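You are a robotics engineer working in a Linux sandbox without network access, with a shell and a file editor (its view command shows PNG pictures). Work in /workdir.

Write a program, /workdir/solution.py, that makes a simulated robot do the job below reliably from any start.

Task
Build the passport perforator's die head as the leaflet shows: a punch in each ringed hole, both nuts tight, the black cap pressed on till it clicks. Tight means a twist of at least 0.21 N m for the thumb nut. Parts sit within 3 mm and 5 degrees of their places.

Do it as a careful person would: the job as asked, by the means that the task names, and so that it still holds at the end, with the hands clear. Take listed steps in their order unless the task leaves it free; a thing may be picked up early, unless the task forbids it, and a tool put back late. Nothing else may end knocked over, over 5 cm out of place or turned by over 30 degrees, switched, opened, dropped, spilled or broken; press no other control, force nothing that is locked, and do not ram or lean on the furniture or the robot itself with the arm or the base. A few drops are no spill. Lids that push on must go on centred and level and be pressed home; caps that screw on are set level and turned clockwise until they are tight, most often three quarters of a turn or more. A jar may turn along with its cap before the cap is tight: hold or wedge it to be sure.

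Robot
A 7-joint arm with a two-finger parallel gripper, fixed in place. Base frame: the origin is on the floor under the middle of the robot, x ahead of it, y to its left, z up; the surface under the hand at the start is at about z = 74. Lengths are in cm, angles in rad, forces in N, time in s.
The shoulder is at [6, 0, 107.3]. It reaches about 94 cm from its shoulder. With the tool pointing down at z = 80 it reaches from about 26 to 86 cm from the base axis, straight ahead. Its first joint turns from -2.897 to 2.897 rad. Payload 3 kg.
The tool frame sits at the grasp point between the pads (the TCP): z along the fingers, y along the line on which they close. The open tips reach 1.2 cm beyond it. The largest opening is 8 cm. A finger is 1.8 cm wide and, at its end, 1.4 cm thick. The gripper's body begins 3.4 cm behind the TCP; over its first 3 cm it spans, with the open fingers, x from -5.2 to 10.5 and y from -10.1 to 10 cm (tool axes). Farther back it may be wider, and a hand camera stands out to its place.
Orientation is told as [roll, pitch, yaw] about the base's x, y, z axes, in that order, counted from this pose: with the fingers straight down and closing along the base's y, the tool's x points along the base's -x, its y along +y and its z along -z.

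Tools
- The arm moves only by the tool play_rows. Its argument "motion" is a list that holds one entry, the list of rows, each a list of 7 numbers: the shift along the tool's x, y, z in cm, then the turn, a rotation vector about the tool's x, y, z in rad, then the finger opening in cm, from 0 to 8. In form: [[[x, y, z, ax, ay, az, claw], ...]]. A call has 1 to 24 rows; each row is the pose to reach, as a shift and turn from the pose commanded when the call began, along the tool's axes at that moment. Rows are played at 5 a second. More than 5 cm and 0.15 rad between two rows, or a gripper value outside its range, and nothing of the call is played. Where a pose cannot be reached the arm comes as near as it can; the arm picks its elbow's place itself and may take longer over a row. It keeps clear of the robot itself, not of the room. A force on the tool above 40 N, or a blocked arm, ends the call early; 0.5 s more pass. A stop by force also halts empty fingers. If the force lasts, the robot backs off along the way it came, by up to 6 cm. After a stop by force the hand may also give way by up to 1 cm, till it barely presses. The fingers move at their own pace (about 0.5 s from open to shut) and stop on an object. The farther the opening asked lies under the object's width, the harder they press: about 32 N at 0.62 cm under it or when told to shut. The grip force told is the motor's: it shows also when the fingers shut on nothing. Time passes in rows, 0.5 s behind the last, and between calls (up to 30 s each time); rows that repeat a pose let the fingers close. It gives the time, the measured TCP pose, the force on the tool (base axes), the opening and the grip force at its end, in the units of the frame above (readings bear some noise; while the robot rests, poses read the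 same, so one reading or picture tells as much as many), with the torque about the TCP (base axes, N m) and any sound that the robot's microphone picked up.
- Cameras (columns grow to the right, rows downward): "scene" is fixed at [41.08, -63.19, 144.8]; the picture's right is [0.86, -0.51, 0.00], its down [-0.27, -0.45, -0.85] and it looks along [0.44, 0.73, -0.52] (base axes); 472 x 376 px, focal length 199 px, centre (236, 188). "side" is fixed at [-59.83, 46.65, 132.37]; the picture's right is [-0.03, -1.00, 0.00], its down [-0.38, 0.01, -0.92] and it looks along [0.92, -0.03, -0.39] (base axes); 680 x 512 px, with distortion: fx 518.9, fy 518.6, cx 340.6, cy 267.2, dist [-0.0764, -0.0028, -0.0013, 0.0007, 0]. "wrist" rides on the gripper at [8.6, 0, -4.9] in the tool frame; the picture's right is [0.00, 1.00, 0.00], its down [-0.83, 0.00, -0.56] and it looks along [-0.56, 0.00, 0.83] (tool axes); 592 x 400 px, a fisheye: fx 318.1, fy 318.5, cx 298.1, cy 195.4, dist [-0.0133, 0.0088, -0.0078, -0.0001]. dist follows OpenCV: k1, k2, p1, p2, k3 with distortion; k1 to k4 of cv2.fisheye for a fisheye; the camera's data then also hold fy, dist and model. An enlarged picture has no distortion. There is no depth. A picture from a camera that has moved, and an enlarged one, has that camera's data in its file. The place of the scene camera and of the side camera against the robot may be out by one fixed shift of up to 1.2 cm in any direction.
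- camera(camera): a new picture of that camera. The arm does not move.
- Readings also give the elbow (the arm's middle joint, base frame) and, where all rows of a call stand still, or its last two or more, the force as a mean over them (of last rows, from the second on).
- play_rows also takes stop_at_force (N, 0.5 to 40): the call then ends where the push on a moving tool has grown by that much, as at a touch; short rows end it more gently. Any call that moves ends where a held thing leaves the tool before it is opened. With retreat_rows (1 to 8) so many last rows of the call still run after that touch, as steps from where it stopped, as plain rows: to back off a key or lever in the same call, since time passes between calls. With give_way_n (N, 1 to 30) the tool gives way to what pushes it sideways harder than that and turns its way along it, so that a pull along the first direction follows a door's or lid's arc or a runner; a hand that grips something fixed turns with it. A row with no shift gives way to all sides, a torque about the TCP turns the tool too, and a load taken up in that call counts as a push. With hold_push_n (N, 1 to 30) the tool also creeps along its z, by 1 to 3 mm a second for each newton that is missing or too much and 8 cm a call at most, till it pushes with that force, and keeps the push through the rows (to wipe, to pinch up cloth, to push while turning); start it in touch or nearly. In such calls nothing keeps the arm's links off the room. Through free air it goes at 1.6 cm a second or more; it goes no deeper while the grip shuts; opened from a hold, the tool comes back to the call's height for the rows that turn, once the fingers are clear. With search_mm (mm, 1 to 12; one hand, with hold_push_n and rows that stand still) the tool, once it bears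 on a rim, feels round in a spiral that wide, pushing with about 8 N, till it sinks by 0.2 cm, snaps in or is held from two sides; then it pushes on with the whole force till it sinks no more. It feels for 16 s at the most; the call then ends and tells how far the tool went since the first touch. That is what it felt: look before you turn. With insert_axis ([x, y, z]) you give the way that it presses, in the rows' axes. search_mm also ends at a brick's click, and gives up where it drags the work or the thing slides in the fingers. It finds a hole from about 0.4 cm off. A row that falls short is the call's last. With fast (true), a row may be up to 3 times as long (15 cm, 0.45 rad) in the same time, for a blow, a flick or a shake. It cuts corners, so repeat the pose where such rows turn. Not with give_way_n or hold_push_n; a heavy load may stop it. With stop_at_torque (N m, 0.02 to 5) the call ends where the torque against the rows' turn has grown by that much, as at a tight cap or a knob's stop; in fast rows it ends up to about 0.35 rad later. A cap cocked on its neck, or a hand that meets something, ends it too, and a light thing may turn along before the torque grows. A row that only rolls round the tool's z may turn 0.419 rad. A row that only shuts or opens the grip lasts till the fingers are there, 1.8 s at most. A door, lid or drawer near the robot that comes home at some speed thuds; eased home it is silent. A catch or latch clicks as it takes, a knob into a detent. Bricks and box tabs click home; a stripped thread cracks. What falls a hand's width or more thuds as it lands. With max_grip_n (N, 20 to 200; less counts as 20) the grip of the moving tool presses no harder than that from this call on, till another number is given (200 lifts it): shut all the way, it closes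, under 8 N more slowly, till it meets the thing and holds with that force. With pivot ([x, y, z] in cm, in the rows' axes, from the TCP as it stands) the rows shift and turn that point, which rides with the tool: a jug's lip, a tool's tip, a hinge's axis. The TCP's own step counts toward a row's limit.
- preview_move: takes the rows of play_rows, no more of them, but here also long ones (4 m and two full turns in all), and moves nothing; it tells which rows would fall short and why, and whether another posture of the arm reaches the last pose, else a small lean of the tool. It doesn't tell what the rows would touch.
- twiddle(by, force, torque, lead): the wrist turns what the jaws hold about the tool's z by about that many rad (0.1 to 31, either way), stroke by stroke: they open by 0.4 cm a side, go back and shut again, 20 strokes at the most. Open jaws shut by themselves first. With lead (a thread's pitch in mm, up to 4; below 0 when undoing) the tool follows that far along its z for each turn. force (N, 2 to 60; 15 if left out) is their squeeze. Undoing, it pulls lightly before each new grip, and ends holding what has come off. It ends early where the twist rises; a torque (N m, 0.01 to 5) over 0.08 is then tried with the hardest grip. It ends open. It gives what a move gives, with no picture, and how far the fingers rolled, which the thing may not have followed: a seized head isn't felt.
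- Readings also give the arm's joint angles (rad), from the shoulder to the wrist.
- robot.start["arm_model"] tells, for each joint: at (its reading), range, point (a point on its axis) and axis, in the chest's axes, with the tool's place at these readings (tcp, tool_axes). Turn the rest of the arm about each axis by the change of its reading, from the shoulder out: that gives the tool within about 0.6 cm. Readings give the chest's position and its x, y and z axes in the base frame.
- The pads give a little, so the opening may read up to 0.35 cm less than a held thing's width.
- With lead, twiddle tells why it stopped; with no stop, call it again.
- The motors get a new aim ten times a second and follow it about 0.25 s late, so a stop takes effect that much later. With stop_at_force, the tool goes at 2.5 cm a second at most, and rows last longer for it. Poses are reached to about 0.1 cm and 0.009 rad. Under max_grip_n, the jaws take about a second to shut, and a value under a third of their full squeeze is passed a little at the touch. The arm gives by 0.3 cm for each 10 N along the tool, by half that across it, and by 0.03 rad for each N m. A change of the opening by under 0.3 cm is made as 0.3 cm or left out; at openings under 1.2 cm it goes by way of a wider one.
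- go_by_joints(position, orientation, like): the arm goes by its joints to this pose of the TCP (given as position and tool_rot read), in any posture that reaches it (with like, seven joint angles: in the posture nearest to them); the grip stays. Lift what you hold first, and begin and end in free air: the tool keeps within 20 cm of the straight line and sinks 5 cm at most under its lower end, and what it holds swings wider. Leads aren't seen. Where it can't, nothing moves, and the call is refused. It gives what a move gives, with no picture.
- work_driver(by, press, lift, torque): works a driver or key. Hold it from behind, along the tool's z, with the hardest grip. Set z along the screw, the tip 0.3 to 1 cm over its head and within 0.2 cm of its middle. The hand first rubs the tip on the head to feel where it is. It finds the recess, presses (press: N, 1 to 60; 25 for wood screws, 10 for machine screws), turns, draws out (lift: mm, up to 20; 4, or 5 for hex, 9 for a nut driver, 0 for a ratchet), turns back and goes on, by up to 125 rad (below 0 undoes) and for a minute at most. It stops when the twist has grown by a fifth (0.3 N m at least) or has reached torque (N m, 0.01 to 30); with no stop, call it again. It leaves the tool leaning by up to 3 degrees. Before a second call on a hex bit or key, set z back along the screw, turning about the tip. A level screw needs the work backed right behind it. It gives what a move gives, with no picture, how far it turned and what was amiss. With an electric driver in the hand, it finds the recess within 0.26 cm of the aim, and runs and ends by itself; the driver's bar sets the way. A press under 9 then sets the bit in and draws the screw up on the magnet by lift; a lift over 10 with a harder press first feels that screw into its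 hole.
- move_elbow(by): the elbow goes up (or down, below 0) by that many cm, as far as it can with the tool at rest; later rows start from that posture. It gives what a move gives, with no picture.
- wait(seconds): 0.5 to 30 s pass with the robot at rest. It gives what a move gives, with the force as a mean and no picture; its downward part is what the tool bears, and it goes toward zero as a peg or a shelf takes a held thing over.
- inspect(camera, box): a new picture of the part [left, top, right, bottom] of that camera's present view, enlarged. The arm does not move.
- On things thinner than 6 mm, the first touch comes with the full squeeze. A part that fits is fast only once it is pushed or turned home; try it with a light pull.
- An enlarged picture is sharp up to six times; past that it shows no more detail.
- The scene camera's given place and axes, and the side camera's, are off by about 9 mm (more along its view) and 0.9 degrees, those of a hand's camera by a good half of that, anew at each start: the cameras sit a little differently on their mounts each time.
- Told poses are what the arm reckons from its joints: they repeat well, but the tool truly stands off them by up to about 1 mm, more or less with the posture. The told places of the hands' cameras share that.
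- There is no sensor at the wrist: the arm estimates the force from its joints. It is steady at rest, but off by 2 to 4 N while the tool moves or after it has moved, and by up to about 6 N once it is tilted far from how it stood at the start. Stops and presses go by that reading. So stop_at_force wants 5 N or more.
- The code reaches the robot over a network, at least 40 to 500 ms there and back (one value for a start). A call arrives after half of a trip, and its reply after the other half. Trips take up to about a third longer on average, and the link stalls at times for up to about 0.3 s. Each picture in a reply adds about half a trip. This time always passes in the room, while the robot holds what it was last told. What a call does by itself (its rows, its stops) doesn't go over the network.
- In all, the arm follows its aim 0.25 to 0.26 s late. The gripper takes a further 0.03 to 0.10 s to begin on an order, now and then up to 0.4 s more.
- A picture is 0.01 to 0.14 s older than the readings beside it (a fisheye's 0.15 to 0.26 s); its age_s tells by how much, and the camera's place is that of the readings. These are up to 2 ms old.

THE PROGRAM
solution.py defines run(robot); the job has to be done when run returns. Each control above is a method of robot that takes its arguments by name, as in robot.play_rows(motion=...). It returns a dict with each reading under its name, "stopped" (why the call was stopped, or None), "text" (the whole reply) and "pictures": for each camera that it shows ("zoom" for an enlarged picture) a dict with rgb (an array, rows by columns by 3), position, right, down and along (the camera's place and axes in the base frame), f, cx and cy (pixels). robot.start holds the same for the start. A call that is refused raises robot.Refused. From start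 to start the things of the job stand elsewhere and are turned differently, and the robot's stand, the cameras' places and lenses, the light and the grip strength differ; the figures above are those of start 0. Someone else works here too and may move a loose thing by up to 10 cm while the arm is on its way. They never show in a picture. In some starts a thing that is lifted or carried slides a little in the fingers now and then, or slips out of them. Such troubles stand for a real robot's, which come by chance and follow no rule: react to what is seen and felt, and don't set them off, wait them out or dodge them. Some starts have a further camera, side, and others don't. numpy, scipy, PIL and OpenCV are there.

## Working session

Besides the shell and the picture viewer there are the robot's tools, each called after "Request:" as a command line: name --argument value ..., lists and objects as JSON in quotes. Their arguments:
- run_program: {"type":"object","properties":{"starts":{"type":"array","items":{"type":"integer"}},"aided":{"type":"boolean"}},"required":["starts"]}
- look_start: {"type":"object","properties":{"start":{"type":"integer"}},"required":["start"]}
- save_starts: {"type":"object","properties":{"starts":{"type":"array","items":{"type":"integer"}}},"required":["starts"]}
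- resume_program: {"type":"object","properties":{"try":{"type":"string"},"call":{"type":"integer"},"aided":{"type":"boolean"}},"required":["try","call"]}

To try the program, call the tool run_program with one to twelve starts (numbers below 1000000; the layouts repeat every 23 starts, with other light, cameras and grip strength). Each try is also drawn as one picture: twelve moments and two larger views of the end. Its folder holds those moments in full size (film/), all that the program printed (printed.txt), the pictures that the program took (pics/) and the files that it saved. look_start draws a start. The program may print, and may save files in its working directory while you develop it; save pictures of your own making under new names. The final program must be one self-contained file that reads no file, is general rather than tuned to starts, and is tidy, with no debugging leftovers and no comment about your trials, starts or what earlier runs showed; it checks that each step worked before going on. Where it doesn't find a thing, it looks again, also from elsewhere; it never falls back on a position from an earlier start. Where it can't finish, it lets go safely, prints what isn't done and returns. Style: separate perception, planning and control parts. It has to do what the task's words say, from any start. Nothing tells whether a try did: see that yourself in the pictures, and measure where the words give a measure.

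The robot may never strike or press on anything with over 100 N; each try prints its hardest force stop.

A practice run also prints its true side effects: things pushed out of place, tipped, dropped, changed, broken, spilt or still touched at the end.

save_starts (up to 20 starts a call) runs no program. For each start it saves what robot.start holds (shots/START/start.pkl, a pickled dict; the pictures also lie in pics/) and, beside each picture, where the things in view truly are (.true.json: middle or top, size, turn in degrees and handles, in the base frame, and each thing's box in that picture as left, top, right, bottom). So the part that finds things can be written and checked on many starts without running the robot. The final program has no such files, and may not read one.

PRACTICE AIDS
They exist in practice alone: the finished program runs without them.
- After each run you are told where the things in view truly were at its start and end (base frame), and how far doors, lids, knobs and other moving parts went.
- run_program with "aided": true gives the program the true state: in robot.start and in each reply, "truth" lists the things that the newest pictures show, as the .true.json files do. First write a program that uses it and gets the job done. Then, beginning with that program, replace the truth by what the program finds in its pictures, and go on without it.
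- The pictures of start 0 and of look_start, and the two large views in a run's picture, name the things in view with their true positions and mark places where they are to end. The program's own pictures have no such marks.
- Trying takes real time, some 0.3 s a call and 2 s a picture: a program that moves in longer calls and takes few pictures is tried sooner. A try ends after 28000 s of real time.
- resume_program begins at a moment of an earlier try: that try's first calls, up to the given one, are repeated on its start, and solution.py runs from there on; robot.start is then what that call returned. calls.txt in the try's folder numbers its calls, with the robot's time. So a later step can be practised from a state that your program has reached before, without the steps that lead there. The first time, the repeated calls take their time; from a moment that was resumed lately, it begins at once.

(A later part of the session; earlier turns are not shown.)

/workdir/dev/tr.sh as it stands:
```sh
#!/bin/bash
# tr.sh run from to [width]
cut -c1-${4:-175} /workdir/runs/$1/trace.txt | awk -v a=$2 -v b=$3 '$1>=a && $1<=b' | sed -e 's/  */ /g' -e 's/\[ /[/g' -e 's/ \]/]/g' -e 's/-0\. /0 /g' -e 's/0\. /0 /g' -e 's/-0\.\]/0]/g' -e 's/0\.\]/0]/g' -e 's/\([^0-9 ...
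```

```bash
cd /workdir
dev/tr.sh 021_start4 170 180 | grep -v "chk\|stack"; echo; dev/tr.sh 021_start4 322 423 | grep -v "chk\|stack\|swung"
```

```text
 170 312.2 lined [-.03 0 .26] [0 -.01 .01]
 171 315.5 feel e [0 -.01 -.03] 
 171 315.5 > release 4.00
 172 316.5 fingers 2.3 2.28
 173 317.8 > confirm punch[0 -1.8 -1.8] punch@[47.73 44.72 78.02]
 174 317.8 fit punch .46 d [0 0 -.05] [0 0 0] err [.04 .04 -.02]
 174 317.8 > fill punch[0 1.8 -1.8]
 174 317.8 > pick punch@[74.08 23.74 74.] .
 176 323.9 swung
 176 323.9 went [74.11 23.66 83.68]/[.78 0 0] e [.03 -.08 -.02] q [.01 1.46 -.01 -.44]
 177 323.9 fit punch .69 d [-.03 -.1 0] [0 0 0] err [.05 -.06 0]
 179 329.4 feel e [-.03 .01 .61] stopped in row 13: the force on the tool changed b
 179 329.4 MISHAP the fingers didn't get down round the punch [74.05 23.64 75.9]
 179 329.4 > recover [74.05 23.64 75.9]
 180 330.5 fingers 3.28 3.3

 330 601.6 fingers 3.8 3.74
 332 605.7 went [51.24 38.4 87.13]/[-1.02 0 0] e [.11 0 .02] q [0 2.05 0 1.73]
 334 605.7 fit thumb nut .70 d [-.02 .01 .02] [0 0 0] err [.02 .08 .03]
 334 605.7 gauge .10
 334 605.7 > run_down 1
 335 608.8 went [41.7 48.77 87.79]/[-.79 0 0] e [-.05 -.01 .03] q [.09 2.02 -.06 1.76]
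 337 608.8 fit thumb nut .72 d [-.02 .01 .01] [0 0 0] err [-.01 .07 .02]
 337 608.8 gauge .76
 337 608.8 > strokes thumb nut@[41.68 48.77 82.27] 34.16
 340 621.1 MISHAP the arm was stopped (the force on the tool passed its limit at 47 N (the readings are from after the stop); the commanded pose is now the measured one)
 340 621.1 > recover None
 341 622.1 fingers 4.74 4.76
 342 623.2 > run_down 1
 344 626.6 went [41.7 48.8 87.86]/[-2.12 0 0] e [.02 .03 .04] q [-.02 2.01 .01 -3.24]
 346 626.6 fit thumb nut .65 d [.01 .01 .02] [0 0 0] err [.04 .09 .05]
 346 626.6 gauge .78
 346 626.6 > strokes thumb nut@[41.73 48.79 82.3] 35.27
 347 629.2 went [41.7 48.77 86.81]/[-2.12 0 0] e [-.03 -.02 -.04] q [-.01 2.01 .01 -3.24]
 348 632.0 feel e [.08 -.04 .02] 
 364 683.6 fingers 3.8 3.81
 366 687.7 went [41.8 48.76 87.17]/[-.24 0 0] e [.07 -.03 .02] q [.01 2.01 -.01 1.19]
 368 687.7 fit thumb nut .65 d [-.02 0 .01] [0 0 0] err [-.02 .08 .05]
 368 687.7 gauge .09
 368 687.7 > tighten 0
 369 690.4 went [51.03 38.27 87.15]/[-.48 0 0] e [.01 -.03 -.01] q [-.07 2.07 .05 1.15]
 371 690.4 fit thumb nut .69 d [-.02 .01 .02] [0 0 0] err [-.01 .07 .06]
 371 690.4 gauge .12
 372 694.5 feel e [-.01 .05 -.05] 
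 373 730.3 twiddle the twist at the wrist rose to the torque asked for
 374 732.2 went [51.09 38.43 87.17]/[1.29 0 0] e [0 .06 .01] q [.12 2.06 -.08 -.53]
 376 732.2 fit thumb nut .61 d [-.01 -.02 -.02] [0 0 0] err [.02 .04 .02]
 376 732.2 gauge .09
 376 732.2 > strokes thumb nut@[51.12 38.34 81.47] 2.00
 377 734.7 went [51.11 38.31 86.06]/[1.29 0 0] e [-.01 -.03 .04] q [.12 2.06 -.08 -.53]
 378 737.6 feel e [-.01 .03 -.05] 
 380 740.5 fingers 3.8 3.81
 381 742.2 went [51.11 38.33 86.95]/[-.72 0 0] e [-.01 -.01 -.03] q [-.3 2.06 .2 1.29]
 383 742.2 fit thumb nut .72 d [-.02 .01 .02] [0 0 0] err [-.05 .1 .08]
 383 742.2 gauge .07
 383 742.2 > tighten 1
 384 745.3 went [41.67 48.87 87.14]/[-.48 .01 0] e [-.04 .02 .06] q [-.2 2.01 .14 1.32]
 386 745.3 fit thumb nut .67 d [-.02 0 0] [0 0 0] err [-.11 .14 .04]
 386 745.3 gauge .09
 387 749.4 feel e [.02 -.07 .08] 
 388 817.7 twiddle None
 389 856.6 twiddle the twist at the wrist rose to the torque asked for
 390 858.3 went [41.67 48.84 87.15]/[.06 .01 0] e [-.02 0 .01] q [.02 2.01 -.01 .88]
 392 858.3 fit thumb nut .62 d [-.02 -.01 .01] [0 0 0] err [-.07 .03 .11]
 392 858.3 gauge .10
 392 858.3 > strokes thumb nut@[41.63 48.73 81.56] 2.00
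 393 862.5 went [41.6 48.69 86.09]/[1.23 0 0] e [-.03 -.04 -.02] q [.23 2.02 -.17 -.18]
 394 865.3 feel e [.05 .05 0] 
 396 868.4 fingers 3.8 3.77
 397 870.1 went [41.63 48.74 87.04]/[-.76 0 0] e [0 .01 -.03] q [-.16 2.02 .11 1.63]
 399 870.1 fit thumb nut .71 d [-.02 .01 .03] [0 0 0] err [.03 .06 .12]
 399 870.1 gauge .09
 399 870.1 > fill cap[0 0 .7]
 399 870.1 > pick cap@[49.37 16.67 74.] .
 401 876.4 went [49.34 16.64 81.74]/[-1.31 0 0] e [-.03 -.03 .09] q [-.01 2.51 .01 1.66]
 402 876.4 fit cap .84 d [0 -.03 0] [0 0 0] err [-.03 .04 .05]
 404 881.8 feel e [-.01 .02 0] 
 405 882.9 fingers .0 2.69
 406 884.3 > sight cap[0 0 .7]
 407 888.1 went [46.43 43.56 85.82]/[-.92 .01 0] e [.01 -.01 .03] q [.15 2.06 -.09 1.79]
 409 888.1 fit cap .70 d [.03 -.02 .03] [0 0 0] err [.06 .04 .04]
 409 888.1 = drop .00 [46.42 43.57 81.55]/[0 0 .39] grip [-.04 .01 1.63]/[-1.31 0 0]
 409 888.1 > insert cap[0 0 .7] drop .00 [46.42 43.57 81.55]/[0 0 .39]
 414 894.2 lined [-.01 -.03 0] [-.01 0 0]
 415 896.5 feel e [.04 -.03 .01] 
 415 896.5 > release 4.00
 416 897.5 fingers 3.8 3.77
 417 898.8 > confirm cap[0 0 .7] cap@[46.46 43.53 81.61]
 418 898.8 fit cap .85 d [0 -.01 .07] [0 0 0] err [.03 .01 .04]
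 418 898.8 > press_cap
 419 900.9 went [46.41 43.57 87.19]/[-.92 .01 0] e [-.02 .05 .07] q [.15 2.05 -.09 1.79]
 421 905.8 feel e [.04 .03 1.59] stopped in row 16: the force on the tool changed b
```

View /workdir/runs/021_start4/film.png

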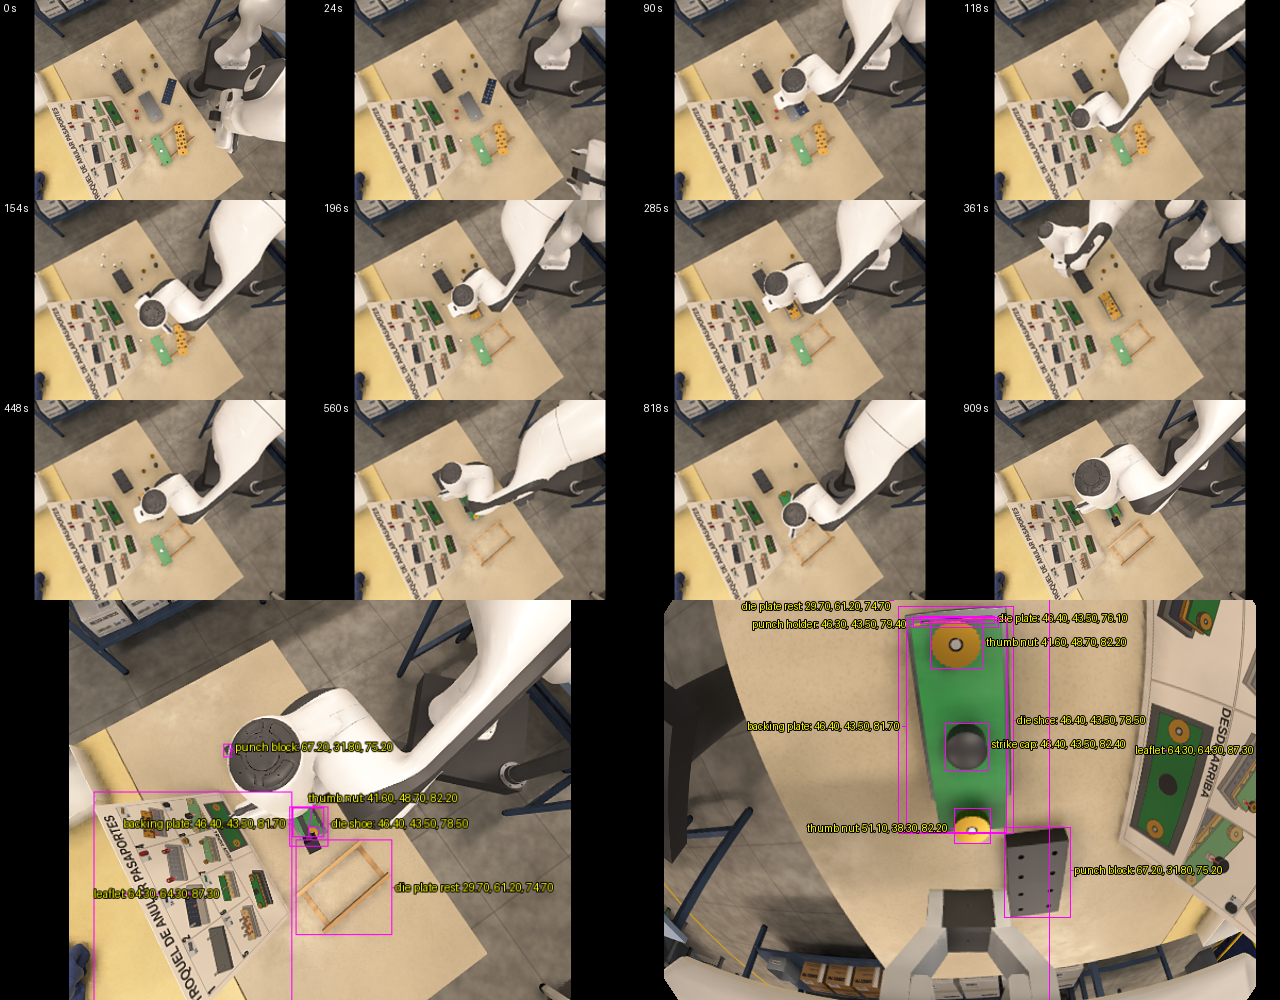

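```bash
cd /workdir; ls; ls runs | tail -20; wc -l src/*.py; df -h . | tail -1
```

```text
dev
pics
runs
shots
solution.py
src
start0
tmp
017_start20
017_start21
017_start22
018_start2
018_start4
019_start4
020_start15
020_start16
020_start17
020_start2
020_start4
020_start5
021_start13
021_start17
021_start18
021_start19
021_start2
021_start20
021_start4
021_start5
    6 src/00_head.py
  109 src/10_geometry.py
  241 src/20_parts.py
  131 src/30_views.py
  176 src/35_fit.py
   97 src/40_detect.py
  184 src/45_scene.py
   86 src/50_kinematics.py
  231 src/55_plan.py
  110 src/60_arm.py
  385 src/70_job.py
 1756 total
/dev/vda        252G  3.4G   78G   5% /
```

```bash
cd /workdir; cat src/00_head.py src/10_geometry.py src/20_parts.py src/30_views.py
```

```text
"""Builds the passport perforator's die head.

Perception fits models of the parts to the wrist camera's pictures, planning finds grasps and
paths that keep clear of the other things, and control carries the leaflet's steps out and
checks each of them.
"""
import itertools
from dataclasses import dataclass
from functools import partial

import cv2
import numpy as np
from scipy.linalg import block_diag
from scipy.ndimage import gaussian_filter1d, maximum_filter
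from scipy.optimize import least_squares
from scipy.spatial import ConvexHull, cKDTree
from scipy.spatial.transform import Rotation

# =====================================================================================
# Geometry (cm, rad)
# =====================================================================================

UP = np.array([0.0, 0.0, 1.0])
FINGERS_DOWN = np.diag([-1.0, 1.0, -1.0])


def turn(vector):
    """The rotation matrix of a rotation vector."""
    return cv2.Rodrigues(np.asarray(vector, float))[0]


def turn_vector(matrix):
    return Rotation.from_matrix(matrix).as_rotvec()


def unit(vectors):
    return vectors / (np.linalg.norm(vectors, axis=-1, keepdims=True) + 1e-12)


def wrap(angle, middle=0.0, period=2 * np.pi):
    return (angle - middle + period / 2) % period - period / 2 + middle


class Pose:
    """A rigid transform; calling it maps points."""

    def __init__(self, p=(0, 0, 0), R=None):
        self.p = np.array(p, float)
        self.R = np.eye(3) if R is None else np.array(R, float)

    @classmethod
    def of(cls, vector):
        """From a shift and a rotation vector."""
        return cls(vector[:3], turn(vector[3:6]))

    @classmethod
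    def level(cls, x, y, z, yaw=0.0):
        return cls((x, y, z), turn(yaw * UP))

    def __matmul__(self, other):
        return Pose(self(other.p), self.R @ other.R)

    def __call__(self, points):
        return np.asarray(points) @ self.R.T + self.p

    def inverse(self):
        return Pose(-self.R.T @ self.p, self.R.T)

    def squared(self):
        """With the rounding errors taken out of its axes."""
        return Pose(self.p, Rotation.from_matrix(self.R).as_matrix())

    def shifted(self, shift):
        return Pose(self.p + shift, self.R)

    def raised(self, height):
        return self.shifted(height * UP)

    def nudged(self, vector):
        """Shifted and turned about its own origin, along the parent frame's axes."""
        return Pose(self.p + vector[:3], turn(vector[3:6]) @ self.R)

    def toward(self, other, share):
        step = np.r_[other.p - self.p, turn_vector(other.R @ self.R.T)]
        return self.nudged(step * share)

    def distance(self, other):
        return np.linalg.norm(self.p - other.p)

    def angle(self, other):
        return np.arccos(np.clip((np.trace(self.R.T @ other.R) - 1) / 2, -1, 1))

    @property
    def yaw(self):
        return np.arctan2(self.R[1, 0], self.R[0, 0])

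    @property
    def tilt(self):
        return np.arccos(np.clip(self.R[2, 2], -1, 1))


def hand_axes(yaw, pitch=0.0, roll=0.0):
    """Tool axes; at yaw 0 the camera is on the -x side, and a pitch above 0 lifts it."""
    return turn(yaw * UP) @ turn((roll, pitch, 0)) @ FINGERS_DOWN


def hand_yaw(axes):
    return np.arctan2(-axes[1, 0] - axes[0, 1], axes[1, 1] - axes[0, 0])


def hand_angles(axes):
    """Yaw, pitch and roll of tool axes: the inverse of hand_axes."""
    yaw = hand_yaw(axes)
    roll, pitch, _ = turn_vector(turn(-yaw * UP) @ axes @ FINGERS_DOWN)
    return yaw, pitch, roll
# =====================================================================================
# The parts and the hand: solids for planning, edges for seeing
# =====================================================================================

TABLE = 74.0


def crossing(points, rays, axis, low, high):
    """Where rays enter and leave the layer between two values of one coordinate."""
    slope = np.where(abs(rays[:, axis]) < 1e-9, 1e-9, rays[:, axis])
    a, b = (low - points[:, axis]) / slope, (high - points[:, axis]) / slope
    return np.minimum(a, b), np.maximum(a, b)


class Box:
    """A solid with faces along the axes."""

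    def __init__(self, xs, ys, zs):
        self.low, self.high = np.sort([xs, ys, zs], axis=1).T.astype(float)

    def grown(self, margin):
        return Box(*np.c_[self.low - margin, self.high + margin])

    def corners(self):
        return np.array(list(itertools.product(*zip(self.low, self.high))))

    def surface(self, spacing):
        ticks = [np.linspace(a, b, int((b - a) / spacing) + 2) for a, b in zip(self.low, self.high)]
        grid = np.stack(np.meshgrid(*ticks), -1).reshape(-1, 3)
        return grid[((grid == self.low) | (grid == self.high)).any(1)]

    def distance(self, points):
        return np.linalg.norm(np.maximum(np.maximum(self.low - points, points - self.high), 0), axis=-1)

    def blocks(self, points, rays, margin):
        layers = np.array([crossing(points, rays, k, self.low[k] - margin, self.high[k] + margin) for k in range(3)])
        return np.maximum(layers[:, 0].max(0), 0) < np.minimum(layers[:, 1].min(0), 1)

    def silhouette(self, eye):
        return []


class Cylinder:
    """An upright solid cylinder."""

    def __init__(self, radius, bottom, top, x=0.0, y=0.0):
        self.radius, self.bottom, self.top, self.centre = radius, bottom, top, np.array([x, y])

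    def surface(self, spacing):
        rings = [(self.radius, z) for z in np.linspace(self.bottom, self.top, int((self.top - self.bottom) / spacing) + 2)]
        rings += [(r, z) for r in np.arange(0, self.radius, spacing) for z in (self.bottom, self.top)]
        return np.vstack([circle(r, z, *self.centre, count=int(9 * r / spacing) + 2)[0] for r, z in rings])

    def distance(self, points):
        outward = np.linalg.norm(points[..., :2] - self.centre, axis=-1) - self.radius
        upward = np.maximum(self.bottom - points[..., 2], points[..., 2] - self.top)
        return np.hypot(np.maximum(outward, 0), np.maximum(upward, 0))

    def blocks(self, points, rays, margin):
        enter, leave = crossing(points, rays, 2, self.bottom - margin, self.top + margin)
        off, flat = points[:, :2] - self.centre, rays[:, :2]
        a, b = (flat * flat).sum(1) + 1e-12, (off * flat).sum(1)
        root = np.sqrt(np.maximum(b * b - a * ((off * off).sum(1) - (self.radius + margin) ** 2), 0))
        return np.maximum(np.maximum(enter, (-b - root) / a), 0) < np.minimum(np.minimum(leave, (root - b) / a), 1)

    def silhouette(self, eye):
        off = eye[:2] - self.centre
        side = np.arccos(min(1, self.radius / (np.linalg.norm(off) + 1e-9)))
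        lines = []
        for angle in np.arctan2(off[1], off[0]) + np.array([-side, side]):
            x, y = self.centre + self.radius * np.array([np.cos(angle), np.sin(angle)])
            lines.append(line((x, y, self.bottom), (x, y, self.top), 0.16))
        return lines


def circle(radius, z, x=0.0, y=0.0, count=None):
    """Points on a level circle, and its direction at each."""
    angles = np.linspace(0, 2 * np.pi, count or int(8 + 24 * radius), endpoint=False)
    cos, sin = np.cos(angles), np.sin(angles)
    return np.c_[x + radius * cos, y + radius * sin, z + 0 * cos], np.c_[-sin, cos, 0 * cos]


def line(start, end, spacing=0.4):
    """Points on a line, and its direction at each."""
    start, span = np.array(start, float), np.subtract(end, start)
    count = int(np.linalg.norm(span) / spacing) + 1
    return start + span * (np.arange(count)[:, None] + 0.5) / count, np.tile(unit(span), (count, 1))


def rectangle(half_x, half_y, z, x=0.0, y=0.0):
    corners = [(x + i * half_x, y + j * half_y, z) for i, j in ((1, 1), (-1, 1), (-1, -1), (1, -1))]
    return [line(corners[k - 1], corners[k]) for k in range(4)]


def joined(curves):
    return np.vstack([points for points, _ in curves]), np.vstack([ways for _, ways in curves])


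class Shape:
    """A kind of thing, with its origin in the middle of its underside.

    `top` are the edges that show from above, `edges` the further ones; `paint` tells how well
    colours suit it, as a number from 0 to 1.
    """

    def __init__(self, name, solids, top=(), edges=(), paint=None, spacing=0.4, count=1):
        self.name, self.solids, self.paint, self.count = name, solids, paint, count
        self.top, self.edges = list(top), list(top) + list(edges)
        self.cloud = np.vstack([solid.surface(spacing) for solid in solids])
        self.bounds = Box(*np.c_[self.cloud.min(0), self.cloud.max(0)])
        self.height = self.bounds.high[2]
        self.radius = np.linalg.norm(self.cloud[:, :2], axis=1).max()
        self.round = all(isinstance(solid, Cylinder) for solid in solids)

    def blocks(self, points, eye, margin):
        return np.any([solid.blocks(points, eye - points, margin) for solid in self.solids], axis=0)

    def outline(self, eye):
        """The edge points that show from an eye, and the edges' directions."""
        points, ways = joined(self.edges + [curve for solid in self.solids for curve in solid.silhouette(eye)])
        seen = ~self.blocks(points, eye, -0.012)
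        return points[seen], ways[seen]


@dataclass(eq=False)
class Thing:
    shape: Shape
    pose: Pose

    @property
    def middle(self):
        return self.pose(UP * self.shape.height / 2)

    def cloud(self):
        return self.pose(self.shape.cloud)

    def hides(self, points, eye, margin=-0.012):
        back = self.pose.inverse()
        return self.shape.blocks(back(points), back(eye), margin)


class Group:
    """Things that move as one, seen as one shape with the origin of the first."""

    name, paint, round = "stack", None, False

    def __init__(self, things):
        self.members = [Thing(thing.shape, things[0].pose.inverse() @ thing.pose) for thing in things]
        self.radius, self.height = things[0].shape.radius, things[0].shape.height

    def outline(self, eye):
        curves = [(member.pose, member.shape.outline(member.pose.inverse()(eye))) for member in self.members]
        points, ways = joined([(pose(points), ways @ pose.R.T) for pose, (points, ways) in curves])
        seen = ~np.any([member.hides(points, eye) for member in self.members], axis=0)
        return points[seen], ways[seen]


def ramp(value, low, high):
    return np.clip((value - low) / (high - low), 0, 1)


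def painted(*colour, gloss=0.0):
    """Tells how well colours match this one, in light or in shade; a glossy one varies more in brightness."""
    def match(rgb):
        ratios = np.log((rgb + 8.0) / (np.array(colour) + 8.0))
        return ramp(np.ptp(ratios, axis=-1), 0.6, 0.3) * ramp(abs(ratios.mean(-1)) - gloss, 0.8, 0.45)
    return match


TABLE_COLOUR = (200, 175, 135)
POSTS = (-7.0, 7.0)
POST_TOP = 9.0
PLATE_LENGTH, PLATE_WIDTH = 16.6, 5.6
HOLES = [(2.1 * i, 1.8 * j) for i in range(-2, 3) for j in (-1, 0, 1)]
RINGED_HOLES = [(2.1 * i, 1.8 * j) for i in range(-2, 3) for j in (-1, 0, 1) if (i + j) % 2]


def plate(name, thickness, paint, top=(), edges=(), solids=()):
    half_x, half_y = PLATE_LENGTH / 2, PLATE_WIDTH / 2
    top = [*rectangle(half_x, half_y, thickness), *(circle(0.445, thickness, x) for x in POSTS), *top]
    body = Box((-half_x, half_x), (-half_y, half_y), (0, thickness))
    return Shape(name, [body, *solids], top, [*rectangle(half_x, half_y, 0), *edges], paint)


SHOE = Shape("die shoe",
             [Box((-8.97, 8.97), (-3.97, 3.97), (0, 1.8)), *(Cylinder(0.39, 1.8, 8.85, x) for x in POSTS)],
             rectangle(8.97, 3.97, 1.8),
             [*rectangle(8.97, 3.97, 0), *(circle(r, z, x) for x in POSTS for r, z in ((0.39, 1.8), (0.39, 8.85), (0.3, POST_TOP)))],
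             painted(119, 113, 105))
DIE_PLATE = plate("die plate", 0.6, painted(54, 61, 77), [circle(0.325, 0.6, *hole) for hole in HOLES])
HOLDER = plate("punch holder", 1.0, painted(212, 156, 60),
               [circle(0.754 if hole in RINGED_HOLES else 0.325, 1.0, *hole) for hole in HOLES],
               [circle(r, 1.0, *hole) for hole in RINGED_HOLES for r in (0.325, 0.462)])
BACKING_PLATE = plate("backing plate", 0.6, painted(82, 152, 83), edges=[circle(0.8, 0.6), circle(0.8, 1.55), circle(0.65, 1.7)],
                      solids=[Cylinder(0.8, 0.6, 1.55)])
SPRING = Shape("spring", [Cylinder(1.0, 0, 2.5)], [circle(1.0, 2.5), circle(0.45, 2.5)], [circle(1.0, 0)],
               painted(186, 72, 58), count=2)
PUNCH = Shape("punch", [Cylinder(0.3, 0, 2.8), Cylinder(0.64, 2.8, 3.8)], [circle(0.62, 3.8)], [circle(0.64, 2.8)], count=8)
NUT = Shape("thumb nut", [Cylinder(0.8, 0, 0.5), Cylinder(1.39, 0.5, 1.5)], [circle(1.39, 1.5), circle(0.425, 1.5)],
            [circle(1.39, 0.5)], painted(150, 108, 36, gloss=0.45), count=2)
CAP = Shape("cap", [Cylinder(1.4, 0, 1.6), Cylinder(0.6, 1.6, 1.9)], [circle(1.4, 1.6)], [circle(1.4, 0)], painted(73, 66, 60))

BLOCK = Shape("punch block", [Box((-7.2, 7.2), (-3.6, 3.6), (0, 2.4))],
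              [*rectangle(7.2, 3.6, 2.4), *(circle(0.33, 2.4, x, y) for x in (-5.4, -1.8, 1.8, 5.4) for y in (-2, 2))],
              rectangle(7.2, 3.6, 0), painted(74, 68, 64), 0.6)
REST = Shape("plate rest",
             [*(Box((x - 0.6, x + 0.6), (-12.5, 12.5), (0, 1.4)) for x in (-6.2, 6.2)),
              *(Box((-5.6, 5.6), (y - 0.8, y + 0.8), (0, 0.6)) for y in (-10.5, 10.5))],
             [*rectangle(0.6, 12.5, 1.4, -6.2), *rectangle(0.6, 12.5, 1.4, 6.2),
              *rectangle(5.6, 0.8, 0.6, 0, -10.5), *rectangle(5.6, 0.8, 0.6, 0, 10.5)])
LEAFLET_LEAN = np.radians(30)
LEAFLET = Shape("leaflet", [Box((-21, 21), (0, 0.4), (0.5, 30.5))], [],
                [line((-21, 0, 0.5), (21, 0, 0.5), 1), *(line((x, 0, 0.5), (x, 0, 24), 0.5) for x in (-21, 21))], spacing=1.2)

PLATES = (DIE_PLATE, HOLDER, BACKING_PLATE)
SMALL_PARTS = (SPRING, NUT, CAP, PUNCH)

CAMERA_PLACE = np.array([8.6, 0, -4.9])
CAMERA_AHEAD = np.array([-0.5625, 0, 0.8268])
CAMERA_SLANT = 0.597


def finger_boxes(gap):
    """The fingers in the tool's frame at an opening; the tips come first."""
    steps = [(0.9, 0.0, 1.45, -0.6, 1.2), (1.0, 0.3, 2.0, -1.4, -0.6), (1.1, 0.3, 2.8, -3.4, -1.4)]
    return [Box((-half, half), (side * (gap / 2 + inner), side * (gap / 2 + outer)), (top, bottom))
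            for half, inner, outer, top, bottom in steps for side in (-1, 1)]


def finger_fronts(gap):
    """The edges that the finger tips turn to the camera, in the tool's frame."""
    ends = [((0.1, 0.93), (0.85, 0.93)), ((0.92, -0.4), (0.92, 0.85)), ((1.415, -0.4), (1.415, 0.7))]
    edges = [line(*((0.958, side * (gap / 2 + y), z) for y, z in pair), 0.12) for pair in ends for side in (-1, 1)]
    return Shape("fingers", finger_boxes(gap)[:2], edges)


HAND_BOXES = [Box((-2.2, 2.2), (-10.2, 10.2), (-5.2, -3.4)), Box((-3.3, 3.3), (-10.4, 10.4), (-10.6, -5.2)),
              Box((-5.3, -3.0), (-3.5, 3.5), (-10.6, -5.6)), Box((7.2, 11.4), (-2.2, 2.2), (-9.2, -4.4)),
              Box((3.0, 10.0), (-2.0, 2.0), (-12.0, -7.0)), Box((-5.5, 5.5), (-5.5, 5.5), (-27.0, -10.6))]


# =====================================================================================
# Perception
# =====================================================================================


class Mount:
    """Where the wrist camera sits on the tool, and the factors that take out its colour cast."""

    def __init__(self, tool, picture):
        axes = np.array([picture["right"], picture["down"], picture["along"]]).T
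        self.nominal = tool.inverse() @ Pose(picture["position"], Rotation.from_matrix(axes).as_matrix())
        self.pose = self.nominal
        self.lens = Lens(picture)
        self.balance = np.ones(3, np.float32)


class Lens:
    """Maps between a picture's pixels and directions in the camera's frame."""

    def __init__(self, picture):
        self.focal = np.array([picture["f"], picture.get("fy", picture["f"])])
        self.centre = np.array([picture["cx"], picture["cy"]])
        self.size = np.array(picture["rgb"].shape[1::-1])
        self.fisheye = np.array(picture["dist"]) if picture.get("model") == "fisheye" else None

    def pixels(self, points):
        side, depth = points[..., :2], points[..., 2:]
        if self.fisheye is None:
            return side / np.maximum(depth, 1e-3) * self.focal + self.centre
        radius = np.hypot(side[..., :1], side[..., 1:]) + 1e-9
        angle = np.minimum(np.arctan2(radius, depth), 1.4)
        bent = angle * np.polyval([*self.fisheye[::-1], 1], angle * angle)
        return side * (bent / radius) * self.focal + self.centre

    def rays(self, pixels):
        flat = (pixels - self.centre) / self.focal
        if self.fisheye is not None:
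            flat = cv2.fisheye.undistortPoints(flat[None], np.eye(3), self.fisheye)[0]
        return unit(np.c_[flat, np.ones(len(flat))])

    def covers(self, pixels, border=3):
        return ((pixels >= border) & (pixels < self.size - 1 - border)).all(-1)


class Outlook:
    """What the wrist camera can see from a pose of the hand, past the fingers and their load."""

    def __init__(self, tool, gap, mount, load=None):
        self.tool, self.gap, self.mount, self.lens = tool, gap, mount, mount.lens
        self.carried = [Thing(load.thing.shape, tool @ load.grip)] if load else []

    @property
    def camera(self):
        return self.tool @ self.mount.pose

    def pixels(self, points):
        return self.lens.pixels(self.camera.inverse()(points))

    def shows(self, points, shape=None):
        """Which points are in the picture; a load doesn't hide those of its own shape."""
        local = self.tool.inverse()(points)
        hidden = [box.blocks(local, self.mount.pose.p - local, -0.03) for box in finger_boxes(self.gap) + HAND_BOXES[:1]]
        hidden += [thing.hides(points, self.camera.p, 0.08) for thing in self.carried if thing.shape is not shape]
        return self.lens.covers(self.pixels(points)) & ~np.any(hidden, axis=0)


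class View(Outlook):
    """An outlook with its picture."""

    def __init__(self, picture, *outlook):
        super().__init__(*outlook)
        self.rgb = np.ascontiguousarray(picture["rgb"])
        self.lens = Lens(picture)

    def uncovered(self, things=()):
        """A mask of the pixels that neither the hand nor the things cover."""
        mask = np.ones(self.rgb.shape[:2], np.uint8)
        fingers = [self.tool(box.grown(0.25).surface(0.5)) for box in finger_boxes(self.gap)]
        for cloud in fingers + [thing.cloud() for thing in [*things, *self.carried]]:
            ahead = cloud[unit(cloud - self.camera.p) @ self.camera.R[:, 2] > 0.3]
            if len(ahead):
                cv2.fillConvexPoly(mask, cv2.convexHull(self.pixels(ahead).astype(np.int32)), 0)
        return mask


def match_features(views):
    """Rays to the same spots in pairs of views: the two views' numbers and the two rays."""
    sift, matcher = cv2.SIFT_create(500, contrastThreshold=0.02), cv2.BFMatcher()
    found = []
    for view in views:
        keys, looks = sift.detectAndCompute(view.rgb, view.uncovered())
        found.append((view.lens.rays(np.array([key.pt for key in keys]) - 0.25), looks) if len(keys) > 8 else None)
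    matches = []
    for i, j in itertools.combinations(range(len(views)), 2):
        if found[i] and found[j] and 5 < views[i].camera.distance(views[j].camera) < 36:
            pairs = matcher.knnMatch(found[i][1], found[j][1], k=2)
            matches += [(i, j, *found[i][0][best.queryIdx], *found[j][0][best.trainIdx])
                        for best, second in pairs if best.distance < 0.7 * second.distance]
    matches = np.array(matches).reshape(-1, 8)
    return matches[:, 0].astype(int), matches[:, 1].astype(int), matches[:, 2:5], matches[:, 5:]


def calibrate(mount, views):
    """Sets the mount so that matched rays meet, those to the floor at its height; returns the spots where they do."""
    first, second, first_rays, second_rays = match_features(views)

    def triangulate(change):
        cameras = [view.tool @ mount.nominal @ Pose.of(change) for view in views]
        places, axes = np.array([c.p for c in cameras]), np.array([c.R for c in cameras])
        a = np.einsum("nij,nj->ni", axes[first], first_rays)
        b = np.einsum("nij,nj->ni", axes[second], second_rays)
        base, normal = places[second] - places[first], np.cross(a, b)
        spread = np.hypot(*(np.linalg.norm(np.cross(base, ray), axis=1) for ray in (a, b)))
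        depth = (np.cross(base, b) * normal).sum(1) / (normal * normal).sum(1)
        miss = (base * normal).sum(1) / spread * mount.lens.focal[0]
        return miss, depth, places[first] + a * depth[:, None]

    def errors(change):
        miss, _, spots = triangulate(change)
        return np.r_[miss[use], 0.35 * spots[on_floor, 2], 0.3 * change / doubt]

    change = np.zeros(6)
    doubt = np.array([1, 1, 1, 0.02, 0.02, 0.02])
    for scale in (4.0, 1.2, 0.5):
        miss, depth, spots = triangulate(change)
        use = (abs(miss) < 4 * scale) & (depth > 5)
        on_floor = use & (abs(spots[:, 2]) < 3 + 2 * scale)
        change = least_squares(errors, change, loss="cauchy", f_scale=scale, x_scale=doubt).x
    mount.pose = mount.nominal @ Pose.of(change)
    miss, depth, spots = triangulate(change)
    return spots[(abs(miss) < 0.8) & (depth > 5)]
```

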